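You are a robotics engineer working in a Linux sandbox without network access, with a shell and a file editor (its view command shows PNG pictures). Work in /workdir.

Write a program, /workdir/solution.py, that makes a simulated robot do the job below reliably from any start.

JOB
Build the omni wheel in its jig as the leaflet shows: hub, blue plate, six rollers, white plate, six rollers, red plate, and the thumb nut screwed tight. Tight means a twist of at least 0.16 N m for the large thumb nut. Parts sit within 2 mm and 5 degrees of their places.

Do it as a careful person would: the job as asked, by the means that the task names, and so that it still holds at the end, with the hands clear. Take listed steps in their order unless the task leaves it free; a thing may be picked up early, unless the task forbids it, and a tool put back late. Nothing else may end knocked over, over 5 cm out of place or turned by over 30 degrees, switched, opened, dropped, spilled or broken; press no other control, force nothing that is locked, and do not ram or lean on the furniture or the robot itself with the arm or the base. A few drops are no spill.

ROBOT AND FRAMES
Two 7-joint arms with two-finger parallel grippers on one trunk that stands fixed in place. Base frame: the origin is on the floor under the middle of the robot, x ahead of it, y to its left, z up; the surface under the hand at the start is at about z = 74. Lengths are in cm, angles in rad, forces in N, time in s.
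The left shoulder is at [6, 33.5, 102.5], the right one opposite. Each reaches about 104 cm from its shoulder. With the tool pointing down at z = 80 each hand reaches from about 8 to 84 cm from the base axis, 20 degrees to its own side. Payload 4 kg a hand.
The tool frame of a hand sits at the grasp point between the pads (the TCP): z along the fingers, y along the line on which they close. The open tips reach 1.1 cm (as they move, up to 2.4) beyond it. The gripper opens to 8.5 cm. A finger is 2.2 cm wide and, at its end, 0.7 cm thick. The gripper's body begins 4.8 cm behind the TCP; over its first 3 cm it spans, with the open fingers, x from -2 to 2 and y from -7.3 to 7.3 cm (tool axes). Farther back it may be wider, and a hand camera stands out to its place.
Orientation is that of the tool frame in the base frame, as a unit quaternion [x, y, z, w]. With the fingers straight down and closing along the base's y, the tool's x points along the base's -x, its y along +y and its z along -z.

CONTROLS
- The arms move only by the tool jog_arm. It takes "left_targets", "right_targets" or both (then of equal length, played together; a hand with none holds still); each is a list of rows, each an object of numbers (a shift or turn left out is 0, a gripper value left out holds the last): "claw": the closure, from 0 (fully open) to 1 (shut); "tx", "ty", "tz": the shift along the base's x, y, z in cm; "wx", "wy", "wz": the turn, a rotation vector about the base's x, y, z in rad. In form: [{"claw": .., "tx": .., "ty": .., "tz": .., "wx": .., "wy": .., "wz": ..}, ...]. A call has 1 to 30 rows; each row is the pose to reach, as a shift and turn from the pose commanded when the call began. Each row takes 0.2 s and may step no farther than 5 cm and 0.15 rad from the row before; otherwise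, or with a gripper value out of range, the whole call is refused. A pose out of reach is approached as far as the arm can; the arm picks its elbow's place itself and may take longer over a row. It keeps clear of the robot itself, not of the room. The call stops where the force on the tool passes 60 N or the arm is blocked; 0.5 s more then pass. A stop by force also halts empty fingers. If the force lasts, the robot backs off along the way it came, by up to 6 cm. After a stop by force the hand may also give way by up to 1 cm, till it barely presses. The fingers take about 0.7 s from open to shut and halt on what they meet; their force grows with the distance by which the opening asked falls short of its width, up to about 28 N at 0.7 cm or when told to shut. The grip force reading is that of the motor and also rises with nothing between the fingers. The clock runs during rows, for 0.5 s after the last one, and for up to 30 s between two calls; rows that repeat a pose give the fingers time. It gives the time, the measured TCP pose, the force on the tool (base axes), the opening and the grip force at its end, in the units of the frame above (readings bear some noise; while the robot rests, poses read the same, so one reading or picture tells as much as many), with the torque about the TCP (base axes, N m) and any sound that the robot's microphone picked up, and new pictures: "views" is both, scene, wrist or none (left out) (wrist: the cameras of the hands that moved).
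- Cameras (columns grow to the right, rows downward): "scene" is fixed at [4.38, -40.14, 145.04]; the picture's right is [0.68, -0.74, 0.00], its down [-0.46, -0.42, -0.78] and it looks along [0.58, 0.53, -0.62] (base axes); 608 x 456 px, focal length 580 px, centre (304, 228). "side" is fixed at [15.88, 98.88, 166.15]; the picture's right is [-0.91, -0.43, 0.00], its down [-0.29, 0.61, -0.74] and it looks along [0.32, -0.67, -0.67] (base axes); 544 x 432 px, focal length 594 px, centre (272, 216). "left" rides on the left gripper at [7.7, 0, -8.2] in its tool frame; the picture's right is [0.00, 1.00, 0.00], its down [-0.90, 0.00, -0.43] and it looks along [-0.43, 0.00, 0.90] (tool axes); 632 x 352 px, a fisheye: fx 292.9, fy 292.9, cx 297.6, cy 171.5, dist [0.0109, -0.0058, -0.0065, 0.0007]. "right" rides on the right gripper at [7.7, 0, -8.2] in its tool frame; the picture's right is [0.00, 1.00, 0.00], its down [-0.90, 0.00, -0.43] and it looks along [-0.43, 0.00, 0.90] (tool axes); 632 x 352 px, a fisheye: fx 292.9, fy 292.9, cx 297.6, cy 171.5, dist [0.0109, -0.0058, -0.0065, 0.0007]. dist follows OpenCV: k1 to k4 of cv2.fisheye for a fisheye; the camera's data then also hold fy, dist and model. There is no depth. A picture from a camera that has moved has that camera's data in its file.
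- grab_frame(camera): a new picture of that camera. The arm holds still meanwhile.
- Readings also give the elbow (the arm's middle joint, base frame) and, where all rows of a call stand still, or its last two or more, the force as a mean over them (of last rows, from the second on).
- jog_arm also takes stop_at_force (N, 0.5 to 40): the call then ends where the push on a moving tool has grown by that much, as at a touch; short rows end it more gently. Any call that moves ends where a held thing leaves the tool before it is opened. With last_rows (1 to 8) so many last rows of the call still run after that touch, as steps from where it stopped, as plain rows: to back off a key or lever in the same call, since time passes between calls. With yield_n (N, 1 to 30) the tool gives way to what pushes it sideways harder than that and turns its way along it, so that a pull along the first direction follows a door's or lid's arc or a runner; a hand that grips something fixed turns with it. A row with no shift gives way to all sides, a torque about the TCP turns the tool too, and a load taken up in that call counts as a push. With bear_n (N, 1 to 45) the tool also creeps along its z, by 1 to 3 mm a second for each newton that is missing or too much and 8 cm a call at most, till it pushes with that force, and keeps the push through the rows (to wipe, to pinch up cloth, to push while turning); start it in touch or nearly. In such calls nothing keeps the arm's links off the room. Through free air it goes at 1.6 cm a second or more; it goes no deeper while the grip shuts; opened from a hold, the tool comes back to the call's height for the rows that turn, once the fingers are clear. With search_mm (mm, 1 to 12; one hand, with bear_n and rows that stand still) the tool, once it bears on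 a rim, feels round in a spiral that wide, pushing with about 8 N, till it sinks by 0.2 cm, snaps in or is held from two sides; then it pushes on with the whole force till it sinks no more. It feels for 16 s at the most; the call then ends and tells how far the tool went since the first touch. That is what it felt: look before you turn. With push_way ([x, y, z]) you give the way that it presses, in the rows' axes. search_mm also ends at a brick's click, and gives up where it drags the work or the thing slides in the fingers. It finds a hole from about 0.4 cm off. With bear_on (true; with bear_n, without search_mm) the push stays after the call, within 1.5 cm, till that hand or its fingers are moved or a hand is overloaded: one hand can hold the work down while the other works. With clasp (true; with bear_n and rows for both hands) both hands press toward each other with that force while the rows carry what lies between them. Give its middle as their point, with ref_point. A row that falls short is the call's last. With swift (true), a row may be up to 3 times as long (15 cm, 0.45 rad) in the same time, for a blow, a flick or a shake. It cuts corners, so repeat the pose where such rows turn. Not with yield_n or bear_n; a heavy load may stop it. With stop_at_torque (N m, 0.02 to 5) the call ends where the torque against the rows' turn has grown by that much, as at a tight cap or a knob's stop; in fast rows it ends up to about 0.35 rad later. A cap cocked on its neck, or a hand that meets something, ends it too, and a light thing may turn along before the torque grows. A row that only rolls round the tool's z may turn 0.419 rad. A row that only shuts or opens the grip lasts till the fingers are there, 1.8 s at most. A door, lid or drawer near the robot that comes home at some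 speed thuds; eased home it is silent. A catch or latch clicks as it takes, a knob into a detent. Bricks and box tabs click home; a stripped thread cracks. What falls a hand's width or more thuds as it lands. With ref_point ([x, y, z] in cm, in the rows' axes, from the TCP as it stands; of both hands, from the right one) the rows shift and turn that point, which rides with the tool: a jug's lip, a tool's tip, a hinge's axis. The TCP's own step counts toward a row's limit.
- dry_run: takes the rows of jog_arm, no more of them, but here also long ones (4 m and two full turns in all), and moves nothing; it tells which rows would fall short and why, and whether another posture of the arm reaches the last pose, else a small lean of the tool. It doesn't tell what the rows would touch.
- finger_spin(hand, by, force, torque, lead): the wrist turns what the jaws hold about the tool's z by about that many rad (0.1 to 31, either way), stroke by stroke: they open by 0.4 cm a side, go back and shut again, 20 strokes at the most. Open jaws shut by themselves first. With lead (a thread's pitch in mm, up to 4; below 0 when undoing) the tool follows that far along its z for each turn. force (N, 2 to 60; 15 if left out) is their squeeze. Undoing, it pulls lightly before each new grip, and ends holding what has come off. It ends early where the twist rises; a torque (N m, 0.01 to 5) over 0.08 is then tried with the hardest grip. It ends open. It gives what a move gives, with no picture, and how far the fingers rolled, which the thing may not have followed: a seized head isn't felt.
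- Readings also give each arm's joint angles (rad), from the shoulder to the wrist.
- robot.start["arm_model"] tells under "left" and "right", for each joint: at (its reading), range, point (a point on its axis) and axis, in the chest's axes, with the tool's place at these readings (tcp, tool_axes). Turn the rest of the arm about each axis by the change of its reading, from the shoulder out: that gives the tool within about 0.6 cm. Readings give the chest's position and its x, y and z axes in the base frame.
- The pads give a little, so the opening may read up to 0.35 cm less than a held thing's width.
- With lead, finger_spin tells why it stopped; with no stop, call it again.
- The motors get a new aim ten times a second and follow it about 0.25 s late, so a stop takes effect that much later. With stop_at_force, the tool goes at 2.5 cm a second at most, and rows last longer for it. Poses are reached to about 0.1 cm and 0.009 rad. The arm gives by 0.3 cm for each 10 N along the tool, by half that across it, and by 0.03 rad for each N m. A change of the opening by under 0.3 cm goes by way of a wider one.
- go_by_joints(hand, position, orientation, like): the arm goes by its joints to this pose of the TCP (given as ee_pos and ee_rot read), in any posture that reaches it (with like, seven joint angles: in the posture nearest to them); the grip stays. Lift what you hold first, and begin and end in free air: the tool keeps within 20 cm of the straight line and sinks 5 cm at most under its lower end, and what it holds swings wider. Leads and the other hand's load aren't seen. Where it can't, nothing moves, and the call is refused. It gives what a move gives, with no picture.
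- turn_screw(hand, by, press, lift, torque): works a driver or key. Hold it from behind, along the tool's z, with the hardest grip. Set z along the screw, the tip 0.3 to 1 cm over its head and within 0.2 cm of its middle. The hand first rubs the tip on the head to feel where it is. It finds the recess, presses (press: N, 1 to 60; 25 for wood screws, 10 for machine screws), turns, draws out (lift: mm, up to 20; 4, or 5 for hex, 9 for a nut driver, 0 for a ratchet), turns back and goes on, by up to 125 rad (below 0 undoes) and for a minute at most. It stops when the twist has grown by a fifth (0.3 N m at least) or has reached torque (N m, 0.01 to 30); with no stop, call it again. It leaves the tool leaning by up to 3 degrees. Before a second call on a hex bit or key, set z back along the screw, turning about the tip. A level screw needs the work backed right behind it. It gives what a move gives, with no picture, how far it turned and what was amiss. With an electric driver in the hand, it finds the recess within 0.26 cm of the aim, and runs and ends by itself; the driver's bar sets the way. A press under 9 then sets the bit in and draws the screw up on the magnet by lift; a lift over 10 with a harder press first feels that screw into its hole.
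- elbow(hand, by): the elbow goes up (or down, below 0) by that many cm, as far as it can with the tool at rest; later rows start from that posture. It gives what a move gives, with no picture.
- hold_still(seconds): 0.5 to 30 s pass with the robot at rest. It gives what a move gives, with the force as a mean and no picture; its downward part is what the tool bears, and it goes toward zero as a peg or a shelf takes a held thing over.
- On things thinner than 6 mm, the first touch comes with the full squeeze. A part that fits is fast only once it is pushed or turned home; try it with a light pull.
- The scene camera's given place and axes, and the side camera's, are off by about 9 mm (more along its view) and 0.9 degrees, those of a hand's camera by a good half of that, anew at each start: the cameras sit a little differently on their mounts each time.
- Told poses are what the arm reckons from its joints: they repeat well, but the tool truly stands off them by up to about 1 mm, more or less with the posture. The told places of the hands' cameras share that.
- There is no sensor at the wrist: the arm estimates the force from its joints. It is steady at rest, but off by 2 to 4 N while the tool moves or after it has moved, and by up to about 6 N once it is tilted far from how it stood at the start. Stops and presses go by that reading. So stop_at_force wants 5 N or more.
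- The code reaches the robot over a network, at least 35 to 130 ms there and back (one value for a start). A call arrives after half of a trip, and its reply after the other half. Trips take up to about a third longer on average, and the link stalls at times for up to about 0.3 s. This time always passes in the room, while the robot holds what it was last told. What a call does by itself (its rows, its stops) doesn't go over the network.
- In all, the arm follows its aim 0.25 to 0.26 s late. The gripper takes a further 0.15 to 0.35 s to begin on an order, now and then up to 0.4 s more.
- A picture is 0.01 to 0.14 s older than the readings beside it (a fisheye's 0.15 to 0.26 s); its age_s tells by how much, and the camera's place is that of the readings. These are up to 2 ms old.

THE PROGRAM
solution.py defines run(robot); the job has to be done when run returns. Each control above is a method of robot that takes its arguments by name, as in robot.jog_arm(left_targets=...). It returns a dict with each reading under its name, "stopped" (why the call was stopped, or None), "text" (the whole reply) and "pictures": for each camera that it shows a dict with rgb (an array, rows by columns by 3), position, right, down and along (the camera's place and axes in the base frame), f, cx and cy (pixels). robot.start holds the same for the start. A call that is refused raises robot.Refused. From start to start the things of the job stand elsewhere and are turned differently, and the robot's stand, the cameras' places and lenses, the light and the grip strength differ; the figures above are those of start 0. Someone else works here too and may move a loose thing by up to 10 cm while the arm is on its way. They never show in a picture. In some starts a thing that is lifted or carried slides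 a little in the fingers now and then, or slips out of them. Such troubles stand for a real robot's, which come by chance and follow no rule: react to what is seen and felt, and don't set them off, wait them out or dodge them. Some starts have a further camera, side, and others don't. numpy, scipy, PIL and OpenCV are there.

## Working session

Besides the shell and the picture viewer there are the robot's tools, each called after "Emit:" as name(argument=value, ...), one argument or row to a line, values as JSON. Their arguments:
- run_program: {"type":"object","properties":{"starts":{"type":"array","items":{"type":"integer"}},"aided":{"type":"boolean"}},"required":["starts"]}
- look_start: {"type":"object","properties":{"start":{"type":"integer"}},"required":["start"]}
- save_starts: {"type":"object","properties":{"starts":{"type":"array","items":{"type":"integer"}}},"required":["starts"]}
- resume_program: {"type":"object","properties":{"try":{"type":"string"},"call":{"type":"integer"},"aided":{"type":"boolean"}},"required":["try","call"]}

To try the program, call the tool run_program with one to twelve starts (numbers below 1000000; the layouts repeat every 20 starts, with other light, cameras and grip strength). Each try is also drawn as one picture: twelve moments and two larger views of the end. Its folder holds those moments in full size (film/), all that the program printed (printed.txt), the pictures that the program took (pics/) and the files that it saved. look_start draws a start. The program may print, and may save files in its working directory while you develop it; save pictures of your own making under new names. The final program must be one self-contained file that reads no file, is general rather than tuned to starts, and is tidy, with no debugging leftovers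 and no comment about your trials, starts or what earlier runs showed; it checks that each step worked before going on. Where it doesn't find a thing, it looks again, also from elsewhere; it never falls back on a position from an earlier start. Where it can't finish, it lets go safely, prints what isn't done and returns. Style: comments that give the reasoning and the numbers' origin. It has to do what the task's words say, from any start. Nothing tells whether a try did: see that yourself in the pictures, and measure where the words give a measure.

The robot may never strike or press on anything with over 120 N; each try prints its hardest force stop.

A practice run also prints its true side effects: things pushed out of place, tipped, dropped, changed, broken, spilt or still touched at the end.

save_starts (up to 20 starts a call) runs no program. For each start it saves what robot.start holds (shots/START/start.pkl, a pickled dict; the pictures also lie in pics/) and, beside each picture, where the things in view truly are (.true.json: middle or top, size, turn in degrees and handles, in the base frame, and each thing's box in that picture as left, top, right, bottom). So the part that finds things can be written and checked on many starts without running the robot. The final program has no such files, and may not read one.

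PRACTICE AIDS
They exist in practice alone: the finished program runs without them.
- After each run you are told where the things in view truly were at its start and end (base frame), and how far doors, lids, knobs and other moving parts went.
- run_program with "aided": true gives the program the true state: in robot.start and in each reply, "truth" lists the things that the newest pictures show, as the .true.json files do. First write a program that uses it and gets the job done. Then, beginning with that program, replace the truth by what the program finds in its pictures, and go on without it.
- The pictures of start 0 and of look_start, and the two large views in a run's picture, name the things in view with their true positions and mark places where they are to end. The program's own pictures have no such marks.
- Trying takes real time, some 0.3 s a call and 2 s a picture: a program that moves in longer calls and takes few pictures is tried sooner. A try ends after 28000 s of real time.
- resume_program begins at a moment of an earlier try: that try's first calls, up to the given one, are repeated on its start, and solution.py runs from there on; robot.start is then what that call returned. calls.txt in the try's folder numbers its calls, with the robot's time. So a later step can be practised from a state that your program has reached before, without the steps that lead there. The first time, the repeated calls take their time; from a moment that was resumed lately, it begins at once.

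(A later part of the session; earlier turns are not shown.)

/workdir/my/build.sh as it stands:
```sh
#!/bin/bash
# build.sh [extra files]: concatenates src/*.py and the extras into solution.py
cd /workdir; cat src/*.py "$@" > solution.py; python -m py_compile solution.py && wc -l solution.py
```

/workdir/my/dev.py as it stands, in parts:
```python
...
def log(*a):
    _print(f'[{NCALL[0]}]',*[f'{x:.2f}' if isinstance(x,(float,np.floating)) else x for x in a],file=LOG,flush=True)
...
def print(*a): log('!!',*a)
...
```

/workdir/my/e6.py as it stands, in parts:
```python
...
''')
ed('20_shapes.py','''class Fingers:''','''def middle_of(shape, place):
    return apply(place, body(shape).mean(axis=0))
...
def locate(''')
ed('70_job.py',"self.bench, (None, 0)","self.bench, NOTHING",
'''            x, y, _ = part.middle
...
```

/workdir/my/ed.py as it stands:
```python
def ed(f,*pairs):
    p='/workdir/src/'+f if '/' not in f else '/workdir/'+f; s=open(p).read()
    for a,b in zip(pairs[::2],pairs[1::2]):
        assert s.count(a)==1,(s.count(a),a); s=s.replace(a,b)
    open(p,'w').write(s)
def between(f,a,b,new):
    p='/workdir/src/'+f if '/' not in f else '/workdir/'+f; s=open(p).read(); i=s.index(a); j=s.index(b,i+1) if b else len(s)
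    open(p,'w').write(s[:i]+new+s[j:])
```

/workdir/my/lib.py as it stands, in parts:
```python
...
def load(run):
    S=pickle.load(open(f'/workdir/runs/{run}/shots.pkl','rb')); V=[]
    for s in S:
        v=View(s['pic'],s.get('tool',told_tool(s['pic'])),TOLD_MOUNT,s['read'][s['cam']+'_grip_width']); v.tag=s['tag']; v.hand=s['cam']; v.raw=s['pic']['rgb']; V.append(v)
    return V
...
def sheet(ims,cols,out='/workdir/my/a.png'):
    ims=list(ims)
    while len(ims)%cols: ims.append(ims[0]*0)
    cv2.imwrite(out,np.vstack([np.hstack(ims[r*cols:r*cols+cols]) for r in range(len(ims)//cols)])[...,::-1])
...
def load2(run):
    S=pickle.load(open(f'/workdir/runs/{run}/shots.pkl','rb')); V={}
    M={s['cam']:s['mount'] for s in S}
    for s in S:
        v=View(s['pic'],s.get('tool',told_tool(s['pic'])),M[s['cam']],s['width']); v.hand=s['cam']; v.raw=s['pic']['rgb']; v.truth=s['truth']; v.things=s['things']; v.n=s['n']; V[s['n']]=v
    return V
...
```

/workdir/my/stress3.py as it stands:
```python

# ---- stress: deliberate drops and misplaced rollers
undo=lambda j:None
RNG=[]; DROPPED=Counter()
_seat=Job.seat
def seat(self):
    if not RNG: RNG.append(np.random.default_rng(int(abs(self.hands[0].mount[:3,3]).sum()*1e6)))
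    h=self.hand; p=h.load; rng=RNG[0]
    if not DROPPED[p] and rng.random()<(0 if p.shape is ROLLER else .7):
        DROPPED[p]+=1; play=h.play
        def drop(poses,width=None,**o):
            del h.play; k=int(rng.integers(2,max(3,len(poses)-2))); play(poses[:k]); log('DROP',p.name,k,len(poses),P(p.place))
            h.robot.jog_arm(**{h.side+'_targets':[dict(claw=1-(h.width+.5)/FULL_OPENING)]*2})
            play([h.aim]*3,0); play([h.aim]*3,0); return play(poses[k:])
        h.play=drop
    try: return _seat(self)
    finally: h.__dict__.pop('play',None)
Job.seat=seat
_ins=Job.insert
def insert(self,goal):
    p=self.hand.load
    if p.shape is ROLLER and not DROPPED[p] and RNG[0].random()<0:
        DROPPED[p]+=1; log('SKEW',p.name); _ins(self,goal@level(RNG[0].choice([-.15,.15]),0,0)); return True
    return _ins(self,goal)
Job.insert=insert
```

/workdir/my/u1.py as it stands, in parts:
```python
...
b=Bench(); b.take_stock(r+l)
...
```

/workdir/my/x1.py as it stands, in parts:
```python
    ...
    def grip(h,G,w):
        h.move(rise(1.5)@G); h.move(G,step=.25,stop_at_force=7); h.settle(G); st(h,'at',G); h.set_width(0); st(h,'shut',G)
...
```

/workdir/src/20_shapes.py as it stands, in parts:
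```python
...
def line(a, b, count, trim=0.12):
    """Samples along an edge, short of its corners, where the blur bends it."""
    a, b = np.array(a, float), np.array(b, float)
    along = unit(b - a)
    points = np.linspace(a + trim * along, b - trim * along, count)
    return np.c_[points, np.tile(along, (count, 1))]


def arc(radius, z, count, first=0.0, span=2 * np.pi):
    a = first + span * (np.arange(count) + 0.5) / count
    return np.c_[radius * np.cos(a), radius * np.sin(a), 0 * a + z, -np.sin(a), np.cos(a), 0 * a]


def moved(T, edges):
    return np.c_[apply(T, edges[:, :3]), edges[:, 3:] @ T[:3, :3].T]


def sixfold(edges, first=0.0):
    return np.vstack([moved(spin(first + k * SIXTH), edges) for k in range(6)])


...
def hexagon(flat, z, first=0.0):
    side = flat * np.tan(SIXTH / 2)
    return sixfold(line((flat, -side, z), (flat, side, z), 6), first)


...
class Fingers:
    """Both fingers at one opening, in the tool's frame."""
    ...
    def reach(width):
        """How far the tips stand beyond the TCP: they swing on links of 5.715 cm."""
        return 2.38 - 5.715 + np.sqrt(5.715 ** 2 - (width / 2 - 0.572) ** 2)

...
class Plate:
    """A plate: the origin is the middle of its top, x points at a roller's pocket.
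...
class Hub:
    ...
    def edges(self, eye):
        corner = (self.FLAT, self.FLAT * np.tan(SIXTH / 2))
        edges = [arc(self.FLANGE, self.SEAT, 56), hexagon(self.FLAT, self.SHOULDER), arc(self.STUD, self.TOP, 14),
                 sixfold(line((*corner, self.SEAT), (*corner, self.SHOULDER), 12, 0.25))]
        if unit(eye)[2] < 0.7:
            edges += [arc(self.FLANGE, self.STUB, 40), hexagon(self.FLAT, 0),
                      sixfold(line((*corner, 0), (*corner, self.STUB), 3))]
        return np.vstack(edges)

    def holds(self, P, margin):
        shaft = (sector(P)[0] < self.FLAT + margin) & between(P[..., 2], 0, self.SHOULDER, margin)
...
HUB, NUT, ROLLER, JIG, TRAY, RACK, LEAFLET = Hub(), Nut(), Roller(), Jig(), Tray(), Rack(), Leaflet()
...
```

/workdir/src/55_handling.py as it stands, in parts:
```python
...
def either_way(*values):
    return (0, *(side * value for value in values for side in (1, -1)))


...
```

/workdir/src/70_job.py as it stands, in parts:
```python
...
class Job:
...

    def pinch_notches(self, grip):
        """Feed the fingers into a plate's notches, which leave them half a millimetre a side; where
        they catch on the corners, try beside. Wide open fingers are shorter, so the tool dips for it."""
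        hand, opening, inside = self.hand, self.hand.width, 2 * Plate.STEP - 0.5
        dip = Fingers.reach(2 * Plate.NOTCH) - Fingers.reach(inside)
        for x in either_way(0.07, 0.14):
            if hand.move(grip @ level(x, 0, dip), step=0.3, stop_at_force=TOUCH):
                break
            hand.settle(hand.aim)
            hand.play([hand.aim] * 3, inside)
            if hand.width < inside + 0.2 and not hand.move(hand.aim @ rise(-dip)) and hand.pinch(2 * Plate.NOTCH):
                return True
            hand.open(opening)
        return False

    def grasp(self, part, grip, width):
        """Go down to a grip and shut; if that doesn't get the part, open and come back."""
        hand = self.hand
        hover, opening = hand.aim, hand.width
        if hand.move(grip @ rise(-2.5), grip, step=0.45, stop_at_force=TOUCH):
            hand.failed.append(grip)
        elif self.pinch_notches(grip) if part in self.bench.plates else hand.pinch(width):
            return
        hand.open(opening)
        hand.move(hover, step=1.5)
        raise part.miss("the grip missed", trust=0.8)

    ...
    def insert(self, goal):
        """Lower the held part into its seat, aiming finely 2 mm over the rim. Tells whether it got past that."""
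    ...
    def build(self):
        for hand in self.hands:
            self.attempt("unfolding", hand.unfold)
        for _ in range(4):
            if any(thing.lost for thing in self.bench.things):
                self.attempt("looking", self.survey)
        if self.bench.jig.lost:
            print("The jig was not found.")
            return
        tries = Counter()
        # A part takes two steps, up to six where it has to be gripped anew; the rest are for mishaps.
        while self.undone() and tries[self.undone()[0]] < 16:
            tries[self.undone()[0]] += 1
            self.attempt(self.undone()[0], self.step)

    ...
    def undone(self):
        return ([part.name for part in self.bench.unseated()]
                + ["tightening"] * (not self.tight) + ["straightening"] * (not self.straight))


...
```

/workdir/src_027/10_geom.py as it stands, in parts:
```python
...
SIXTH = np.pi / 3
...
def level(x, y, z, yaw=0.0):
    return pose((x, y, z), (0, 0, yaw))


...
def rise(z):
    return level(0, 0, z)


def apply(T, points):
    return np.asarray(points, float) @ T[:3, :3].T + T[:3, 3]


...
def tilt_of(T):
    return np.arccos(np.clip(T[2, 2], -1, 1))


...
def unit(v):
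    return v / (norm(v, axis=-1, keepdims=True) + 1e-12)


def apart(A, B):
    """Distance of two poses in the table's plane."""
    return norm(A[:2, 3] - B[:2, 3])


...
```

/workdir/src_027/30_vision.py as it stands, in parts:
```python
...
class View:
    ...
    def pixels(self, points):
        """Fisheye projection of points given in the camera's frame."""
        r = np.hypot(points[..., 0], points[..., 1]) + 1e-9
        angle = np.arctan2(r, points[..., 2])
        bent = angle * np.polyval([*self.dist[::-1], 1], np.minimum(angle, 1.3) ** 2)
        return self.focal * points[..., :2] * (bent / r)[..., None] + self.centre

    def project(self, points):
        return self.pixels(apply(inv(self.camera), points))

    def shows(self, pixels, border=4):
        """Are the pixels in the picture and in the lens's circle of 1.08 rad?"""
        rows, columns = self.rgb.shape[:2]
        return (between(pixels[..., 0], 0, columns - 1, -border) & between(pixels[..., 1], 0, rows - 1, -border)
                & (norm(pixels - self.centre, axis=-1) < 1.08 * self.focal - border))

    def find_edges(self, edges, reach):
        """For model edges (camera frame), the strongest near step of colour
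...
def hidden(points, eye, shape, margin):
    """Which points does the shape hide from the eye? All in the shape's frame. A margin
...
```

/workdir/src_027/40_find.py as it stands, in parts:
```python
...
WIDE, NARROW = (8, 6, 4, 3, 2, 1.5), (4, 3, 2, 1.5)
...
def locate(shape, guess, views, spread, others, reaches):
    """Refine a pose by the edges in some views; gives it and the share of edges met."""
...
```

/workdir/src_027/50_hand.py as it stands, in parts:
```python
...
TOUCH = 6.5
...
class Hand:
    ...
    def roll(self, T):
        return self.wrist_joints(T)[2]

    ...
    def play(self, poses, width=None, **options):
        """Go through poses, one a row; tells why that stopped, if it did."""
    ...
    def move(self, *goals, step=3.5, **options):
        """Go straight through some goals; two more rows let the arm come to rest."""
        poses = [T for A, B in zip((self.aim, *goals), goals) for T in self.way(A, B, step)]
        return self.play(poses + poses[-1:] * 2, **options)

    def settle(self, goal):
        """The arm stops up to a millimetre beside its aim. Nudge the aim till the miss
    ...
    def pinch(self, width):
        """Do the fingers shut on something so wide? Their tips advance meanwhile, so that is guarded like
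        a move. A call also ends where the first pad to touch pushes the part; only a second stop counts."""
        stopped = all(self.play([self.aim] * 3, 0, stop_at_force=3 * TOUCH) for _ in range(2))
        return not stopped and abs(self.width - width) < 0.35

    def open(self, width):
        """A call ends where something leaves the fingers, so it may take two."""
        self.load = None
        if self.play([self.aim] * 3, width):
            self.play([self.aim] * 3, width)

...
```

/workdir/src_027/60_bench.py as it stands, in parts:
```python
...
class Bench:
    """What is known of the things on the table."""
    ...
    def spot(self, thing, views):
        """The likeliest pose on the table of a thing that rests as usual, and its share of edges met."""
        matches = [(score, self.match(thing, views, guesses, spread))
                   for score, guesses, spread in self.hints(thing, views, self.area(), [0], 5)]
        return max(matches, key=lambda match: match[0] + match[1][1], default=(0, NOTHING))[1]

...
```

```bash
cd /workdir && python - <<'E'
import sys; sys.path.insert(0,'my')
from lib import *
ims=[]
for r,ns in (('030_start205',(343,345,409,478)),('030_start200',(284,329))):
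    V=load2(r)
    for n in ns:
        im=np.array(V[n].raw,np.uint8)[:,70:530].copy(); cv2.putText(im,f'{r[-3:]} {n}',(5,20),0,.6,(255,255,0),2); ims.append(im)
sheet(ims,3)
E
sed -n '/^\[284\] refine/,/^\[319\] !!/p' runs/030_start200/log.txt | cut -c1-330 | head -6; sed -n '/^\[345\] grip/,/^\[357\]/p' runs/030_start205/log.txt | cut -c1-300 | head -5; sed -n 284,298p runs/030_start200/calls.txt | tr '\n' ';'
```

```text
[284] refine red plate 0.99 (57.69,27.84,76.94) y6.8 t0.3 err(-1,0,1) tt0
[284] grip left lean0 roll0.8 hold(-0.00,-0.00,1.17)
[284] opening 8.43
[293] settle (0.3,-0.5,-0.8)a(0.0,0.0,0.0) (0.5,-0.5,0.6)a(-0.2,0.3,0.5) (-0.5,-0.3,-0.6)a(-0.4,0.6,0.1) (-0.4,1.0,0.7)a(-0.1,0.8,0.5) (0.7,-0.6,-0.4)a(0.2,0.2,0.1) (-0.4,0.9,-0.4)a(-0.2,0.6,0.3) (0.9,-0.6,0.1)a(0.1,0.1,0.5) (-0.2,-0.0,-0.0)a(-0.5,0.5,0.5)
[294]    > jog_arm stopped in row 3 (left hand): the held thing left the tool
[302] settle (-0.8,0.8,-0.8)a(0.0,0.0,0.0) (0.1,0.6,0.4)a(0.5,-0.5,0.5) (-0.1,-0.6,0.5)a(0.4,-0.8,0.2) (0.1,0.6,-0.7)a(0.5,-0.5,-0.1) (0.2,-0.5,0.8)a(0.4,-0.8,0.4) (0.0,0.6,-0.6)a(0.3,-0.5,-0.1) (0.0,-0.4,0.6)a(0.3,-0.9,0.2)
[345] grip left lean14 roll5.1 hold(-0.00,-0.00,1.17)
[345] opening 8.53
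[353] settle (-0.4,-0.3,0.4)a(0.0,0.0,0.0) (-0.3,-0.4,0.6)a(0.2,0.2,-0.2) (-0.3,-0.3,-0.4)a(0.4,0.4,-0.6) (0.5,0.9,-0.3)a(0.6,0.6,-0.3) (-0.3,-0.6,0.8)a(0.3,0.0,-0.1) (0.6,-0.1,-0.6)a(0.5,0.4,-0.5) (-0.0,0.2,0.5)a(0.2,0.4,-0.2)
[356] width 6.77
[363] settle (-0.6,0.3,0.3)a(0.0,0.0,0.0) (0.5,0.6,-0.5)a(0.4,-0.2,-0.2) (-0.2,-0.9,0.6)a(0.1,-0.6,0.1) (-0.3,0.3,-0.4)a(0.2,-0.1,-0.2) (-0.3,0.3,-0.5)a(0.4,-0.3,0.0) (0.4,-0.1,0.4)a(0.6,-0.5,0.3)
284 504.4 s grab_frame;285 507.5 s jog_arm;286 508.9 s jog_arm;287 509.7 s jog_arm;288 510.5 s jog_arm;289 511.3 s jog_arm;290 512.1 s jog_arm;291 512.9 s jog_arm;292 513.6 s jog_arm;293 514.6 s jog_arm;294 516.3 s jog_arm;295 517.9 s jog_arm;296 519.0 s jog_arm;297 519.8 s jog_arm;298 520.6 s jog_arm;
```

View /workdir/my/a.png

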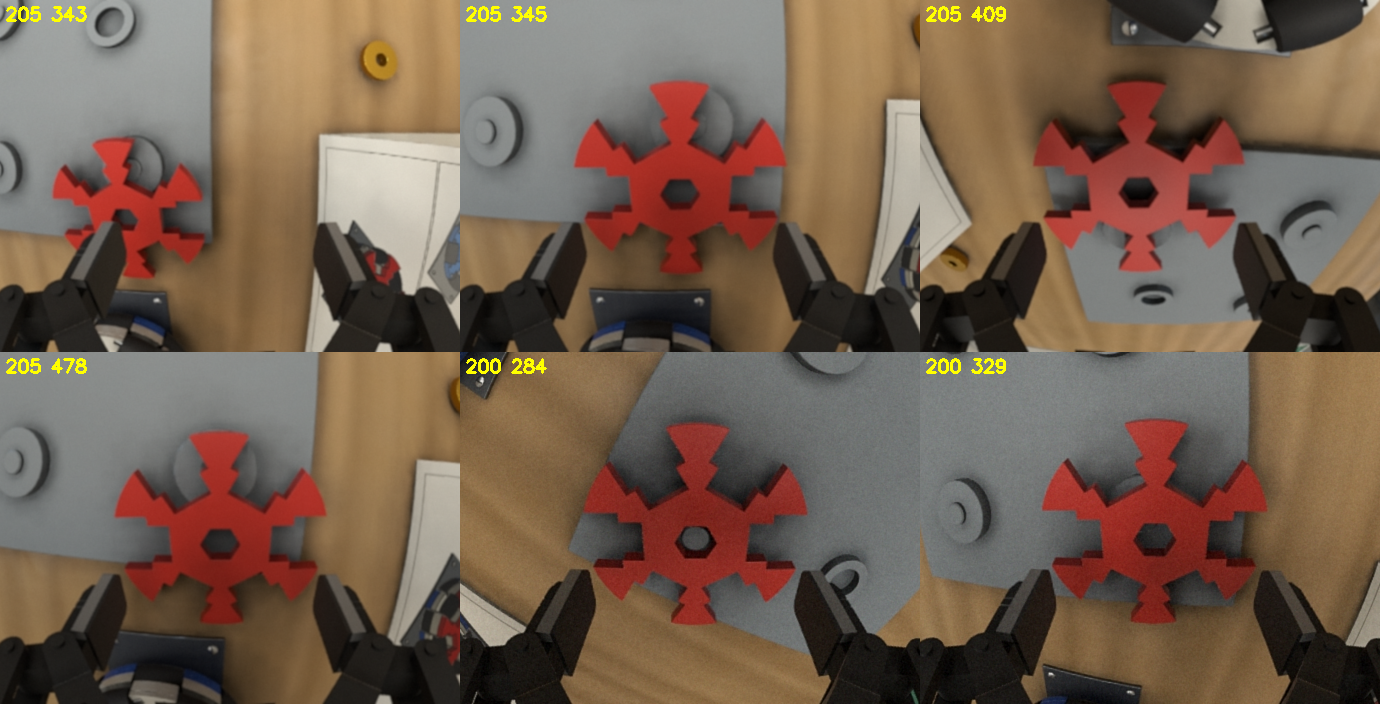

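```bash
cd /workdir/my && python - <<'E'
from ed import *
between('70_job.py','    def pinch_notches(self, grip):','    def grasp(','''    def pinch_notches(self, plate, grip):
        """Feed the fingers into a plate's notches, which leave them half a millimetre a side. Where they catch
        on the corners, try beside; a plate that is off its peg gives way instead, so that try is left to its
        next grip. Wide open fingers are shorter, so the tool dips for it."""
        hand, opening, inside = self.hand, self.hand.width, 2 * Plate.STEP - 0.5
        dip = Fingers.reach(2 * Plate.NOTCH) - Fingers.reach(inside)
        for x in np.roll(either_way(0.07, 0.14), -len(plate.misses)):
            if hand.move(grip @ level(x, 0, dip), step=0.3, stop_at_force=TOUCH):
                break
            hand.settle(hand.aim)
            hand.play([hand.aim] * 3, inside)
            if hand.width < inside + 0.2:
                return not hand.move(hand.aim @ rise(-dip)) and hand.pinch(2 * Plate.NOTCH)
            hand.open(opening)
        return False

''')
ed('70_job.py','self.pinch_notches(grip) if','self.pinch_notches(part, grip) if',
'tries[self.undone()[0]] < 16:','tries[self.undone()[0]] < 30:')
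E
cat > u5.py <<'E'
from lib import *
# collect pictures of a lying hub with its fitted pose
data=[]
for d in sorted(glob.glob('/workdir/runs/0[123]*/shots.pkl')):
    run=d.split('/')[-2]
    try: V=load2(run)
    except Exception: continue
    vs=list(V.values())
    for k,(v,w) in enumerate(zip(vs,vs[1:])):
        if k>60: break
        tr=[q for q in (v.truth or []) if q['name']=='hex hub']
        if not tr or tr[0].get('tilt',0)<60: continue
        cands=[t[1] for u in vs[max(0,k-3):k+25] for t in u.things if t[0]=='hub' and t[1] is not None and tilt_of(t[1])>1.2]
        cands=[T for T in cands if norm(apply(T,(0,0,3.2))-tr[0]['centre'])<.3]
        if not cands or not v.shows(v.project(np.array(tr[0]['centre'])),30): continue
        others=[(t.shape,q[1]) for t,q in zip(Bench().things,v.things) if not q[2] and q[0] not in('hub','tray') and apart(q[1],cands[-1])<t.shape.size+11]
        T,sh=max((locate(HUB,cands[-1],[v],(.2,.2,.2,.02,.02,.05),others,r) for r in (NARROW,WIDE)),key=itemgetter(1))
        data.append((run,v.n,T,sh,norm((v.camera-T)[:3,3]),others and [(Bench().things[0].name,)] and None))
pickle.dump(data,open('u5.pkl','wb'))
for run in dict.fromkeys(d[0] for d in data): print(run,*[f'{d[4]:.0f}:{d[3]:.2f}' for d in data if d[0]==run][:12])
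E
timeout 550 python u5.py
```

```text
011_start30 41:0.80 52:0.62 40:0.65 22:0.63 19:0.75
013_start65 19:0.62 26:0.66 24:0.54 24:0.58 43:0.68 35:0.49 47:0.71 55:0.49 48:0.41 57:0.67 47:0.13 34:0.49
014_start90 41:0.81 52:0.66 40:0.70 22:0.60 19:0.72 26:0.60 26:0.64 26:0.72 25:0.80 19:0.76
017_start70 54:0.67 42:0.74 52:0.75 35:0.67 41:0.60 20:0.77
017_start83 24:0.72 23:0.71 23:0.77 19:0.66 13:0.78
018_start41 27:0.72 27:0.50 25:0.70 39:0.49 43:0.61 60:0.60 47:0.47 41:0.46 56:0.00 39:0.69 42:0.64 24:0.73
018_start47 27:0.73 27:0.67 25:0.68 24:0.76 18:0.74
018_start50 41:0.82 53:0.71 35:0.68 41:0.56 19:0.71 26:0.60 26:0.68 26:0.72 25:0.75 20:0.78
030_start205 28:0.67 25:0.55 27:0.55 45:0.74 36:0.56 50:0.00 53:0.60 47:0.60 53:0.50 37:0.55 46:0.66 22:0.52
030_start211 24:0.58 22:0.72 24:0.66 41:0.90 33:0.74 46:0.88 18:0.72 12:0.77
030_start219 27:0.73 28:0.61 24:0.70 21:0.62 17:0.72 20:0.62 17:0.61
```

```bash
cd /workdir/my && cat > u6.py <<'E'
from lib import *
data=pickle.load(open('u5.pkl','rb')); H=HUB; c=(H.FLAT,H.FLAT*np.tan(SIXTH/2))
G=dict(seat=arc(H.FLANGE,H.SEAT,56),shoulder=hexagon(H.FLAT,H.SHOULDER),stud=arc(H.STUD,H.TOP,14),shaft=sixfold(line((*c,H.SEAT),(*c,H.SHOULDER),12,.25)),under=arc(H.FLANGE,H.STUB,40),foot=hexagon(H.FLAT,0),stub=sixfold(line((*c,0),(*c,H.STUB),3)))
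S={}; cur=None
for run,n,T,sh,dist,_ in data:
    if sh<.45 or dist>30: continue
    if cur!=run: V=load2(run); cur=run
    v=V[n]; C=inv(v.camera)@T; eye=inv(C)[:3,3]
    for g,e in G.items():
        if g in('under','foot','stub') and unit(eye)[2]>=.7: continue
        e=e[~hidden(e[:,:3],eye,H,-.03)]
        if not len(e): continue
        f,px,nr=v.find_edges(moved(C,e),1.5); m=np.sum((v.pixels(apply(C,e[:,:3]))-px)*nr,axis=1); ok=f&(abs(m)<.8)
        s=unit(eye-e[:,:3]); facing=np.sum(s[:,:2]*unit(e[:,:2]),axis=1)
        face=(s[:,2]*(1 if g in('seat','shoulder','stud') else -1))
        for o,fa,fc in zip(ok,facing,face):
            key=(g,'front' if fa>.5 else 'side' if fa>-.1 else 'back', '' if g in('shaft','stub') else 'open' if fc>.25 else 'graze' if fc>0 else 'away')
            S.setdefault(key,[]).append(o)
N=sum(map(len,S.values()))
print(*[f'{"/".join(k)} {len(x)/N:.0%}:{np.mean(x):.2f}' for k,x in sorted(S.items()) if len(x)/N>.004],sep='; ')
E
python u6.py
```

```text
foot/back/graze 1%:0.62; foot/back/open 3%:0.57; foot/front/away 3%:0.37; foot/front/graze 1%:0.43; foot/front/open 1%:0.54; foot/side/away 2%:0.42; foot/side/graze 0%:0.49; foot/side/open 2%:0.66; seat/back/away 0%:0.41; seat/back/graze 1%:0.58; seat/back/open 5%:0.65; seat/front/away 3%:0.81; seat/front/graze 1%:0.89; seat/front/open 3%:0.85; seat/side/away 4%:0.64; seat/side/graze 1%:0.65; seat/side/open 5%:0.77; shaft/back/ 5%:0.50; shaft/front/ 10%:0.82; shaft/side/ 11%:0.81; shoulder/back/graze 2%:0.49; shoulder/back/open 2%:0.49; shoulder/front/away 2%:0.75; shoulder/front/graze 2%:0.71; shoulder/front/open 1%:0.92; shoulder/side/away 3%:0.54; shoulder/side/graze 1%:0.54; shoulder/side/open 2%:0.85; stub/back/ 1%:0.32; stub/front/ 2%:0.61; stub/side/ 2%:0.55; stud/back/away 0%:0.21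; stud/back/graze 1%:0.42; stud/back/open 1%:0.30; stud/front/away 1%:0.42; stud/front/graze 1%:0.08; stud/front/open 1%:0.00; stud/side/away 1%:0.46; stud/side/open 1%:0.17; under/back/graze 1%:0.48; under/back/open 2%:0.74; under/front/away 3%:0.71; under/front/graze 1%:0.81; under/front/open 1%:0.91; under/side/away 2%:0.52; under/side/graze 0%:0.53; under/side/open 2%:0.79
```

```bash
cd /workdir/my && cat > u7.py <<'E'
from lib import *
data=pickle.load(open('u5.pkl','rb')); H=HUB; S={}; cur=None
for run,n,T,sh,dist,_ in data:
    if sh<.45 or dist>30: continue
    if cur!=run: V=load2(run); cur=run
    v=V[n]; C=inv(v.camera)@T; eye=inv(C)[:3,3]
    for g,mk,r0,z0 in (('stud',lambda r,z:arc(r,z,14),H.STUD,H.TOP),('foot',hexagon,H.FLAT,0),('shoulder',hexagon,H.FLAT,H.SHOULDER)):
        vis=~hidden(mk(r0,z0)[:,:3],eye,H,-.03)
        if not vis.any(): continue
        for dr,dz in product((-.05,0,.05),(-.2,-.1,-.05,0,.05,.1,.2)):
            e=mk(r0+dr,z0+dz)[vis]; f,px,nr=v.find_edges(moved(C,e),1.5); m=np.sum((v.pixels(apply(C,e[:,:3]))-px)*nr,axis=1)
            S.setdefault((g,dr,dz),[]).extend(f&(abs(m)<.8))
for g in('stud','foot','shoulder'): print(g); print(np.array([np.mean(x) for k,x in S.items() if k[0]==g]).reshape(3,-1).round(2))
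E
python u7.py
```

```text
stud
[[0.22 0.19 0.19 0.24 0.29 0.37 0.26]
 [0.22 0.27 0.27 0.28 0.27 0.26 0.27]
 [0.22 0.31 0.29 0.25 0.21 0.2  0.21]]
foot
[[0.17 0.21 0.31 0.52 0.61 0.48 0.17]
 [0.14 0.18 0.28 0.5  0.65 0.59 0.27]
 [0.16 0.19 0.23 0.36 0.52 0.57 0.31]]
shoulder
[[0.19 0.25 0.44 0.55 0.45 0.29 0.19]
 [0.21 0.28 0.5  0.64 0.54 0.3  0.18]
 [0.23 0.32 0.38 0.46 0.43 0.28 0.19]]
```

```bash
cd /workdir/my && python - <<'E'
from ed import *
ed('20_shapes.py','''        edges = [arc(self.FLANGE, self.SEAT, 56), hexagon(self.FLAT, self.SHOULDER), arc(self.STUD, self.TOP, 14),
                 sixfold(line((*corner, self.SEAT), (*corner, self.SHOULDER), 12, 0.25))]
        if unit(eye)[2] < 0.7:
            edges += [arc(self.FLANGE, self.STUB, 40), hexagon(self.FLAT, 0),
                      sixfold(line((*corner, 0), (*corner, self.STUB), 3))]
        return np.vstack(edges)
''','''        edges = [arc(self.FLANGE, self.SEAT, 56), hexagon(self.FLAT, self.SHOULDER),
                 sixfold(line((*corner, self.SEAT), (*corner, self.SHOULDER), 12, 0.25))]
        if unit(eye)[2] > 0.7:
            return np.vstack([*edges, arc(self.STUD, self.TOP, 14)])
        # From the side the stud mirrors the table and hardly shows, but the foot does.
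        return np.vstack([*edges, arc(self.FLANGE, self.STUB, 40), hexagon(self.FLAT, 0.05),
                          sixfold(line((*corner, 0), (*corner, self.STUB), 3))])
''')
E
cat > u8.py <<'E'
from lib import *
import sys
for run in sys.argv[1:]:
    V=list(load2(run).values()); b=Bench()
    for t,q in zip(b.things,V[7].things): _,t.place,t.lost,t.racked,t.seated=q
    old=b.hub.place; b.hub.lost=True; T,sh=b.spot(b.hub,V[:7])
    was=[l for l in open(f'/workdir/runs/{run}/log.txt') if 'spot hub' in l][0].split()[4]
    print(run[-3:],was,'->',round(sh,2),round(10*norm((T-old)[:3,3]),1),end='mm; ')
E
python u8.py $(cd ../runs; ls -d 030_* 018_start50 017_start70) & timeout 500 python u1.py | tail -3; wait; cd ..; my/build.sh my/dev.py
```

```text
t70 0.67 -> 0.73 0.1mm; t50 0.70 -> 0.73 0.2mm; 200 0.68 -> 0.69 0.0mm; 202 0.68 -> 0.68 0.4mm; 204 0.80 -> 0.8 0.0mm; 205 0.69 -> 0.7 0.4mm; 207 0.66 -> 0.68 0.1mm; 209 0.71 -> 0.73 0.2mm; 211 0.77 -> 0.78 0.0mm; 214 0.77 -> 0.77 0.0mm; 216 0.76 -> 0.76 0.0mm; 219 0.71 -> 0.71 1.9mm; [51.13 -3.91 76.02] y82.2 t101.1 0.6805555555555556 [54.266 -4.023 75.409] 84.6697940826416
[51.17 -3.81 76.11] y-85.8 t101.4 0.5855130784708249 [54.306 -3.931 75.475]
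True [51.18 -3.84 76.04] y-85.8 t101.4 [54.314 -3.963 75.408] 0.6784660766961652
1880 solution.py
```

Emit:
resume_program(
  try="028_start136",
  call=26,
)

```text
start 136: the program ran to its end; ended at 965 s after 407 calls; force stops 0; side effects: none; picture: runs/031_start136/film.png
truly, at the start (base frame, cm): hex hub middle [49.4, 4.6, 77.2], turned -81.0 degrees; lower plate middle [58.1, 24.7, 76.5], turned -93.0 degrees; roller middle [59.1, -22.6, 76.2], turned 170.0 degrees; roller middle [54.6, -21.8, 76.2], turned 170.0 degrees; roller middle [50.1, -20.9, 76.2], turned 170.0 degrees; roller middle [45.6, -20.1, 76.2], turned 170.0 degrees; roller middle [60.2, -16.7, 76.2], turned 170.0 degrees; roller middle [55.7, -15.9, 76.2], turned 170.0 degrees; middle plate middle [58.8, 38.3, 77.2], turned -93.0 degrees; roller middle [51.2, -15.0, 76.2], turned 170.0 degrees; roller middle [46.7, -14.2, 76.2], turned 170.0 degrees; roller middle [61.3, -10.8, 76.2], turned 170.0 degrees; roller middle [56.8, -10.0, 76.2], turned 170.0 degrees; roller middle [52.3, -9.1, 76.2], turned 170.0 degrees; roller middle [47.8, -8.3, 76.2], turned 170.0 degrees; upper plate middle [71.0, 24.0, 76.4], turned -93.0 degrees
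truly, at the end (base frame, cm): hex hub middle [59.5, 5.1, 77.7], turned 90.0 degrees; lower plate middle [59.5, 5.0, 76.3], turned -90.0 degrees; roller middle [55.1, 2.5, 76.5], turned -150.0 degrees; roller middle [64.0, 7.6, 76.5], turned -150.0 degrees; roller middle [64.0, 2.5, 76.5], turned 151.0 degrees; roller middle [55.0, 7.6, 76.5], turned 151.0 degrees; roller middle [59.5, 10.2, 76.5], turned -90.0 degrees; roller middle [59.5, -0.1, 76.5], turned -90.0 degrees; middle plate middle [59.5, 5.0, 78.0], turned -90.0 degrees; roller middle [64.6, 5.1, 78.9], turned -180.0 degrees; roller middle [54.4, 5.0, 78.9], turned 179.0 degrees; roller middle [62.1, 9.5, 78.9], turned -120.0 degrees; roller middle [62.1, 0.6, 78.9], turned 120.0 degrees; roller middle [57.0, 9.5, 78.9], turned 120.0 degrees; roller middle [56.9, 0.6, 78.9], turned -120.0 degrees; upper plate middle [59.5, 5.0, 79.6], turned -90.0 degrees
```

```bash
cd /workdir && grep -E "!!|hub|aside|opening 2|width [12]\.[089]" runs/031_start136/log.txt | grep -v "==" | head -24 | cut -c1-110; cp -r src src_031; my/build.sh my/dev.py my/stress3.py; sed -i 's/(0 if p.shape is ROLLER else .7)/(.12 if p.shape is ROLLER else .8)/; s/h.width+.5/h.width+.8/; s/rng.integers(2,max(3,len(poses)-2))/rng.integers(4,max(5,len(poses)-2))/' solution.py; python -m py_compile solution.py
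```

```text
[17] spot hub True 0.55 (51.03,-3.83,76.14) y179.3 t102.8 
[21] refine hub 0.74 (51.14,-3.85,76.05) y-174.3 t101.8 
[27] aside (47.74,7.92,81.79) y0.3 t1.8
[30] refine hub 0.80 (44.61,8.04,76.08) y82.2 t101.8 
[37] aside (48.91,10.57,80.24) y30.0 t61.8
[41] refine hub 0.79 (44.27,7.89,74.10) y-91.3 t0.4 
[45] refine hub 0.85 (44.33,7.82,74.14) y-91.0 t0.1 
[47] width 1.89
[68] check hub True 0.77 (-0.0,-2.0,2.4)mm(0.0,-0.2,0.2)  twist0.0
[311] !! red plate: it slipped out of the fingers
[355] aside (41.12,4.79,80.69) y30.1 t5.8
[407] !! The wheel is built and its nut is tight.
1905 solution.py
```

Emit:
run_program(
  starts=[201,203,206,208,210,212,213,215],
  aided=true,
)

```text
start 201: the program ran to its end; ended at 851 s after 395 calls; force stops 0; side effects: none; picture: runs/032_start201/film.png
truly, at the start (base frame, cm): hex hub middle [57.5, -0.3, 77.6], turned -144.0 degrees; lower plate middle [53.0, 12.6, 76.5], turned -91.0 degrees; roller middle [68.8, -31.5, 76.2], turned -170.0 degrees; roller middle [64.3, -32.3, 76.2], turned -170.0 degrees; roller middle [59.8, -33.1, 76.2], turned -170.0 degrees; roller middle [55.2, -33.9, 76.2], turned -170.0 degrees; roller middle [67.7, -25.6, 76.2], turned -170.0 degrees; roller middle [63.2, -26.4, 76.2], turned -170.0 degrees; middle plate middle [53.2, 26.2, 77.2], turned -91.0 degrees; roller middle [58.7, -27.2, 76.2], turned -170.0 degrees; roller middle [54.2, -28.0, 76.2], turned -170.0 degrees; roller middle [66.7, -19.7, 76.2], turned -170.0 degrees; roller middle [62.2, -20.5, 76.2], turned -170.0 degrees; roller middle [57.6, -21.3, 76.2], turned -170.0 degrees; roller middle [53.1, -22.1, 76.2], turned -170.0 degrees; upper plate middle [66.0, 12.5, 76.4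], turned -91.0 degrees
truly, at the end (base frame, cm): hex hub middle [54.5, -5.0, 77.7], turned -150.0 degrees; lower plate middle [54.5, -5.0, 76.3], turned -91.0 degrees; roller middle [50.0, -7.5, 76.5], turned 29.0 degrees; roller middle [59.0, -2.5, 76.5], turned 29.0 degrees; roller middle [54.6, 0.1, 76.5], turned 89.0 degrees; roller middle [54.5, -10.1, 76.5], turned -91.0 degrees; roller middle [59.0, -7.6, 76.5], turned 149.0 degrees; roller middle [50.1, -2.4, 76.5], turned 149.0 degrees; middle plate middle [54.5, -5.0, 78.0], turned -151.0 degrees; roller middle [51.9, -9.3, 78.9], turned 59.0 degrees; roller middle [57.2, -0.6, 78.9], turned -121.0 degrees; roller middle [59.7, -5.1, 78.9], turned 179.0 degrees; roller middle [49.4, -4.9, 78.9], turned -1.0 degrees; roller middle [52.1, -0.5, 78.9], turned -61.0 degrees; roller middle [57.0, -9.4, 78.9], turned -61.0 degrees; upper plate middle [54.5, -5.0, 79.6], turned -91.0 degrees

start 203: the program ran to its end; ended at 921 s after 451 calls; force stops 0; side effects: none; picture: runs/032_start203/film.png
truly, at the start (base frame, cm): hex hub middle [45.5, -2.2, 77.2], turned -88.0 degrees; lower plate middle [54.5, 8.4, 76.5], turned -90.0 degrees; roller middle [55.5, -35.8, 76.2], turned -156.0 degrees; roller middle [51.3, -37.7, 76.2], turned -156.0 degrees; roller middle [47.1, -39.5, 76.2], turned -156.0 degrees; roller middle [42.9, -41.4, 76.2], turned -156.0 degrees; roller middle [53.1, -30.3, 76.2], turned -156.0 degrees; roller middle [48.8, -32.2, 76.2], turned -156.0 degrees; middle plate middle [54.5, 22.0, 77.2], turned -90.0 degrees; roller middle [44.6, -34.1, 76.2], turned -156.0 degrees; roller middle [40.4, -35.9, 76.2], turned -156.0 degrees; roller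 middle [50.6, -24.8, 76.2], turned -156.0 degrees; roller middle [46.4, -26.7, 76.2], turned -156.0 degrees; roller middle [42.2, -28.6, 76.2], turned -156.0 degrees; roller middle [38.0, -30.4, 76.2], turned -156.0 degrees; upper plate middle [67.5, 8.3, 76.4], turned -90.0 degrees
truly, at the end (base frame, cm): hex hub middle [54.5, -10.0, 77.7], turned -90.0 degrees; lower plate middle [54.5, -10.0, 76.3], turned -91.0 degrees; roller middle [50.0, -12.5, 76.5], turned -151.0 degrees; roller middle [59.0, -7.4, 76.5], turned -151.0 degrees; roller middle [54.6, -4.8, 76.5], turned -91.0 degrees; roller middle [54.5, -15.1, 76.5], turned -91.0 degrees; roller middle [59.0, -12.6, 76.5], turned 149.0 degrees; roller middle [50.1, -7.3, 76.5], turned 149.0 degrees; middle plate middle [54.5, -10.0, 78.0], turned -151.0 degrees; roller middle [57.2, -5.5, 78.9], turned -121.0 degrees; roller middle [51.9, -14.4, 78.9], turned 59.0 degrees; roller middle [59.7, -10.0, 78.9], turned 180.0 degrees; roller middle [49.4, -9.9, 78.9], turned 179.0 degrees; roller middle [57.0, -14.4, 78.9], turned 119.0 degrees; roller middle [52.0, -5.5, 78.9], turned 119.0 degrees; upper plate middle [54.5, -10.0, 79.6], turned -91.0 degrees

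start 206: the program ran to its end; ended at 1035 s after 459 calls; force stops 0; side effects: none; picture: runs/032_start206/film.png
truly, at the start (base frame, cm): hex hub middle [69.0, 4.4, 77.2], turned 100.0 degrees; lower plate middle [59.0, 18.1, 76.5], turned -91.0 degrees; roller middle [57.9, -28.5, 76.2], turned 179.0 degrees; roller middle [53.3, -28.3, 76.2], turned 179.0 degrees; roller middle [48.7, -28.2, 76.2], turned 179.0 degrees; roller middle [44.1, -28.1, 76.2], turned 179.0 degrees; roller middle [58.0, -22.5, 76.2], turned 179.0 degrees; roller middle [53.4, -22.3, 76.2], turned 179.0 degrees; middle plate middle [59.3, 31.7, 77.2], turned -91.0 degrees; roller middle [48.8, -22.2, 76.2], turned 179.0 degrees; roller middle [44.2, -22.1, 76.2], turned 179.0 degrees; roller middle [58.2, -16.5, 76.2], turned 179.0 degrees; roller middle [53.6, -16.3, 76.2], turned 179.0 degrees; roller middle [49.0, -16.2, 76.2], turned 179.0 degrees; roller middle [44.4, -16.1, 76.2], turned 179.0 degrees; upper plate middle [72.0, 17.8, 76.4], turned -91.0 degrees
truly, at the end (base frame, cm): hex hub middle [59.5, 0.0, 77.7], turned 150.0 degrees; lower plate middle [59.5, 0.0, 76.3], turned -90.0 degrees; roller middle [55.1, -2.6, 76.5], turned -150.0 degrees; roller middle [64.0, 2.6, 76.5], turned -149.0 degrees; roller middle [64.0, -2.5, 76.5], turned -30.0 degrees; roller middle [55.1, 2.6, 76.5], turned -30.0 degrees; roller middle [59.5, 5.2, 76.5], turned -90.0 degrees; roller middle [59.5, -5.1, 76.5], turned -90.0 degrees; middle plate middle [59.5, 0.0, 78.0], turned -90.0 degrees; roller middle [64.7, 0.0, 78.9], turned 180.0 degrees; roller middle [54.4, 0.0, 78.9], turned -180.0 degrees; roller middle [62.1, 4.5, 78.9], turned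 60.0 degrees; roller middle [57.0, -4.4, 78.9], turned -120.0 degrees; roller middle [62.1, -4.4, 78.9], turned 121.0 degrees; roller middle [57.0, 4.5, 78.9], turned 120.0 degrees; upper plate middle [59.5, 0.0, 79.6], turned -90.0 degrees

start 208: the program ran to its end; ended at 3356 s after 817 calls; force stops 0; side effects: none; picture: runs/032_start208/film.png
truly, at the start (base frame, cm): hex hub middle [80.9, 24.6, 77.2], turned -71.0 degrees; lower plate middle [41.0, 11.2, 76.5], turned -86.0 degrees; roller middle [66.2, -33.4, 76.2], turned -164.0 degrees; roller middle [61.8, -34.6, 76.2], turned -164.0 degrees; roller middle [57.3, -35.9, 76.2], turned -164.0 degrees; roller middle [52.9, -37.1, 76.2], turned -164.0 degrees; roller middle [64.6, -27.6, 76.2], turned -164.0 degrees; roller middle [60.2, -28.8, 76.2], turned -164.0 degrees; middle plate middle [40.1, 24.8, 77.2], turned -86.0 degrees; roller middle [55.7, -30.1, 76.2], turned -164.0 degrees; roller middle [51.3, -31.3, 76.2], turned -164.0 degrees; roller middle [63.0, -21.8, 76.2], turned -164.0 degrees; roller middle [58.5, -23.1, 76.2], turned -164.0 degrees; roller middle [54.1, -24.3, 76.2], turned -164.0 degrees; roller middle [49.7, -25.5, 76.2], turned -164.0 degrees; upper plate middle [54.0, 12.0, 76.4], turned -86.0 degrees
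truly, at the end (base frame, cm): hex hub middle [80.9, 24.6, 77.2], turned -71.0 degrees; lower plate middle [41.0, 11.2, 76.5], turned -86.0 degrees; roller middle [66.2, -33.4, 76.2], turned -164.0 degrees; roller middle [61.8, -34.6, 76.2], turned -164.0 degrees; roller middle [57.3, -35.9, 76.2], turned -164.0 degrees; roller middle [52.9, -37.1, 76.2], turned -164.0 degrees; roller middle [64.6, -27.6, 76.2], turned -164.0 degrees; roller middle [60.2, -28.8, 76.2], turned -164.0 degrees; middle plate middle [40.1, 24.8, 77.2], turned -86.0 degrees; roller middle [55.7, -30.1, 76.2], turned -164.0 degrees; roller middle [51.3, -31.3, 76.2], turned -164.0 degrees; roller middle [63.0, -21.8, 76.2], turned -164.0 degrees; roller middle [58.5, -23.1, 76.2], turned -164.0 degrees; roller middle [54.1, -24.3, 76.2], turned -164.0 degrees; roller middle [49.7, -25.5, 76.2], turned -164.0 degrees; upper plate middle [54.0, 12.0, 76.4], turned -86.0 degrees

start 210: the program ran to its end; ended at 1689 s after 691 calls; force stops 0; side effects: none; picture: runs/032_start210/film.png
truly, at the start (base frame, cm): hex hub middle [53.2, 4.3, 75.9], turned 15.0 degrees; lower plate middle [48.3, 12.0, 76.5], turned -58.0 degrees; roller middle [62.6, -31.3, 76.2], turned -165.0 degrees; roller middle [58.2, -32.5, 76.2], turned -165.0 degrees; roller middle [53.7, -33.7, 76.2], turned -165.0 degrees; roller middle [49.3, -35.0, 76.2], turned -165.0 degrees; roller middle [61.0, -25.5, 76.2], turned -165.0 degrees; roller middle [56.6, -26.7, 76.2], turned -165.0 degrees; middle plate middle [42.8, 24.3, 77.2], turned -66.0 degrees; roller middle [52.2, -28.0, 76.2], turned -165.0 degrees; roller middle [47.7, -29.2, 76.2], turned -165.0 degrees; roller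 middle [59.4, -19.7, 76.2], turned -165.0 degrees; roller middle [55.0, -20.9, 76.2], turned -165.0 degrees; roller middle [50.6, -22.2, 76.2], turned -165.0 degrees; roller middle [46.1, -23.4, 76.2], turned -165.0 degrees; upper plate middle [60.2, 17.3, 76.4], turned -66.0 degrees
truly, at the end (base frame, cm): hex hub middle [54.5, -5.0, 77.7], turned -31.0 degrees; lower plate middle [54.5, -5.0, 76.3], turned -152.0 degrees; roller middle [59.0, -2.6, 76.5], turned 28.0 degrees; roller middle [50.0, -7.4, 76.5], turned -152.0 degrees; roller middle [58.9, -7.7, 76.5], turned -32.0 degrees; roller middle [54.7, 0.1, 76.5], turned 88.0 degrees; roller middle [54.3, -10.1, 76.5], turned -93.0 degrees; roller middle [50.2, -2.2, 76.5], turned 148.0 degrees; middle plate middle [54.5, -5.0, 78.0], turned -92.0 degrees; roller middle [57.3, -0.6, 78.9], turned -122.0 degrees; roller middle [51.8, -9.4, 78.9], turned 58.0 degrees; roller middle [59.7, -5.2, 78.9], turned 178.0 degrees; roller middle [49.4, -4.8, 78.9], turned 178.0 degrees; roller middle [57.0, -9.5, 78.9], turned 117.0 degrees; roller middle [52.1, -0.4, 78.9], turned -62.0 degrees; upper plate middle [54.5, -5.0, 79.6], turned -32.0 degrees

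start 212: the program ran to its end; ended at 3177 s after 926 calls; force stops 0; side effects: none; picture: runs/032_start212/film.png
truly, at the start (base frame, cm): hex hub middle [74.0, -8.5, 77.2], turned -89.0 degrees; lower plate middle [52.0, 16.7, 76.5], turned -100.0 degrees; roller middle [69.3, -37.2, 76.2], turned 157.0 degrees; roller middle [65.0, -35.4, 76.2], turned 157.0 degrees; roller middle [60.8, -33.6, 76.2], turned 157.0 degrees; roller middle [56.6, -31.8, 76.2], turned 157.0 degrees; roller middle [71.6, -31.7, 76.2], turned 157.0 degrees; roller middle [67.4, -29.9, 76.2], turned 157.0 degrees; middle plate middle [54.4, 30.1, 77.2], turned -100.0 degrees; roller middle [63.2, -28.1, 76.2], turned 157.0 degrees; roller middle [58.9, -26.3, 76.2], turned 157.0 degrees; roller middle [74.0, -26.2, 76.2], turned 157.0 degrees; roller middle [69.7, -24.3, 76.2], turned 157.0 degrees; roller middle [65.5, -22.5, 76.2], turned 157.0 degrees; roller middle [61.3, -20.7, 76.2], turned 157.0 degrees; upper plate middle [64.8, 14.4, 76.4], turned -100.0 degrees
truly, at the end (base frame, cm): hex hub middle [59.5, -5.0, 77.7], turned -90.0 degrees; lower plate middle [59.5, -5.0, 76.3], turned -91.0 degrees; roller middle [64.0, -2.5, 76.5], turned -151.0 degrees; roller middle [55.0, -7.5, 76.5], turned -151.0 degrees; roller middle [63.9, -7.7, 76.5], turned 149.0 degrees; roller middle [55.1, -2.3, 76.5], turned 148.0 degrees; roller middle [59.6, 0.2, 76.5], turned -92.0 degrees; roller middle [63.3, -21.6, 77.0], turned -56.0 degrees; middle plate middle [59.5, -5.0, 78.0], turned -91.0 degrees; roller middle [59.3, -10.2, 76.5], turned 89.0 degrees; roller middle [64.6, -5.1, 78.9], turned -1.0 degrees; roller middle [54.3, -5.0, 78.9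], turned 179.0 degrees; roller middle [62.0, -9.6, 78.9], turned 119.0 degrees; roller middle [65.4, -22.5, 76.2], turned -23.0 degrees; roller middle [61.3, -20.7, 76.2], turned 157.0 degrees; upper plate middle [64.8, 14.5, 76.4], turned -99.0 degrees

start 213: the program ran to its end; ended at 1169 s after 490 calls; force stops 0; side effects: none; picture: runs/032_start213/film.png
truly, at the start (base frame, cm): hex hub middle [59.8, 5.9, 77.6], turned -173.0 degrees; lower plate middle [57.2, 21.9, 76.5], turned -88.0 degrees; roller middle [63.7, -28.2, 76.2], turned 160.0 degrees; roller middle [59.4, -26.6, 76.2], turned 160.0 degrees; roller middle [55.1, -25.0, 76.2], turned 160.0 degrees; roller middle [50.8, -23.4, 76.2], turned 160.0 degrees; roller middle [65.8, -22.5, 76.2], turned 160.0 degrees; roller middle [61.5, -20.9, 76.2], turned 160.0 degrees; middle plate middle [56.8, 35.5, 77.2], turned -88.0 degrees; roller middle [57.2, -19.3, 76.2], turned 160.0 degrees; roller middle [52.8, -17.8, 76.2], turned 160.0 degrees; roller middle [67.9, -16.9, 76.2], turned 160.0 degrees; roller middle [63.5, -15.3, 76.2], turned 160.0 degrees; roller middle [59.2, -13.7, 76.2], turned 160.0 degrees; roller middle [54.9, -12.1, 76.2], turned 160.0 degrees; upper plate middle [70.2, 22.3, 76.4], turned -88.0 degrees
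truly, at the end (base frame, cm): hex hub middle [59.5, 0.0, 77.7], turned -149.0 degrees; lower plate middle [59.5, 0.0, 76.3], turned -90.0 degrees; roller middle [55.1, -2.6, 76.5], turned 30.0 degrees; roller middle [64.0, 2.6, 76.5], turned -149.0 degrees; roller middle [64.0, -2.6, 76.5], turned -30.0 degrees; roller middle [55.1, 2.6, 76.5], turned -30.0 degrees; roller middle [59.5, 5.1, 76.5], turned -89.0 degrees; roller middle [59.6, -5.1, 76.5], turned 90.0 degrees; middle plate middle [59.5, 0.0, 78.0], turned -90.0 degrees; roller middle [54.4, 0.0, 78.9], turned -180.0 degrees; roller middle [64.7, 0.0, 78.9], turned 0.0 degrees; roller middle [62.2, -4.4, 78.9], turned -60.0 degrees; roller middle [57.0, 4.4, 78.9], turned 120.0 degrees; roller middle [62.1, 4.5, 78.9], turned 60.0 degrees; roller middle [57.0, -4.4, 78.9], turned -120.0 degrees; upper plate middle [59.5, 0.0, 79.6], turned -90.0 degrees

start 215: the program ran to its end; ended at 1085 s after 471 calls; force stops 0; side effects: none; picture: runs/032_start215/film.png
truly, at the start (base frame, cm): hex hub middle [40.4, -3.6, 77.2], turned -110.0 degrees; lower plate middle [54.5, 16.2, 76.5], turned -88.0 degrees; roller middle [63.3, -29.9, 76.2], turned -169.0 degrees; roller middle [58.8, -30.8, 76.2], turned -169.0 degrees; roller middle [54.3, -31.7, 76.2], turned -169.0 degrees; roller middle [49.8, -32.6, 76.2], turned -169.0 degrees; roller middle [62.2, -24.1, 76.2], turned -169.0 degrees; roller middle [57.7, -24.9, 76.2], turned -169.0 degrees; middle plate middle [53.9, 29.8, 77.2], turned -88.0 degrees; roller middle [53.1, -25.8, 76.2], turned -169.0 degrees; roller middle [48.6, -26.7, 76.2], turned -169.0 degrees; roller middle [61.0, -18.2, 76.2], turned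 -169.0 degrees; roller middle [56.5, -19.0, 76.2], turned -169.0 degrees; roller middle [52.0, -19.9, 76.2], turned -169.0 degrees; roller middle [47.5, -20.8, 76.2], turned -169.0 degrees; upper plate middle [67.5, 16.8, 76.4], turned -88.0 degrees
truly, at the end (base frame, cm): hex hub middle [54.5, 0.0, 77.7], turned -89.0 degrees; lower plate middle [54.5, 0.0, 76.3], turned -89.0 degrees; roller middle [59.0, 2.6, 76.5], turned -149.0 degrees; roller middle [50.1, -2.7, 76.5], turned 31.0 degrees; roller middle [54.5, 5.2, 76.5], turned -89.0 degrees; roller middle [54.7, -5.1, 76.5], turned -89.0 degrees; roller middle [59.1, -2.5, 76.5], turned 151.0 degrees; roller middle [50.1, 2.5, 76.5], turned 150.0 degrees; middle plate middle [54.5, 0.0, 78.0], turned -89.0 degrees; roller middle [57.0, 4.5, 78.9], turned 61.0 degrees; roller middle [52.0, -4.5, 78.9], turned -120.0 degrees; roller middle [59.6, 0.1, 78.9], turned 1.0 degrees; roller middle [49.4, -0.1, 78.9], turned -179.0 degrees; roller middle [51.9, 4.4, 78.9], turned -59.0 degrees; roller middle [57.1, -4.4, 78.9], turned 121.0 degrees; upper plate middle [54.5, 0.0, 79.6], turned -90.0 degrees
```

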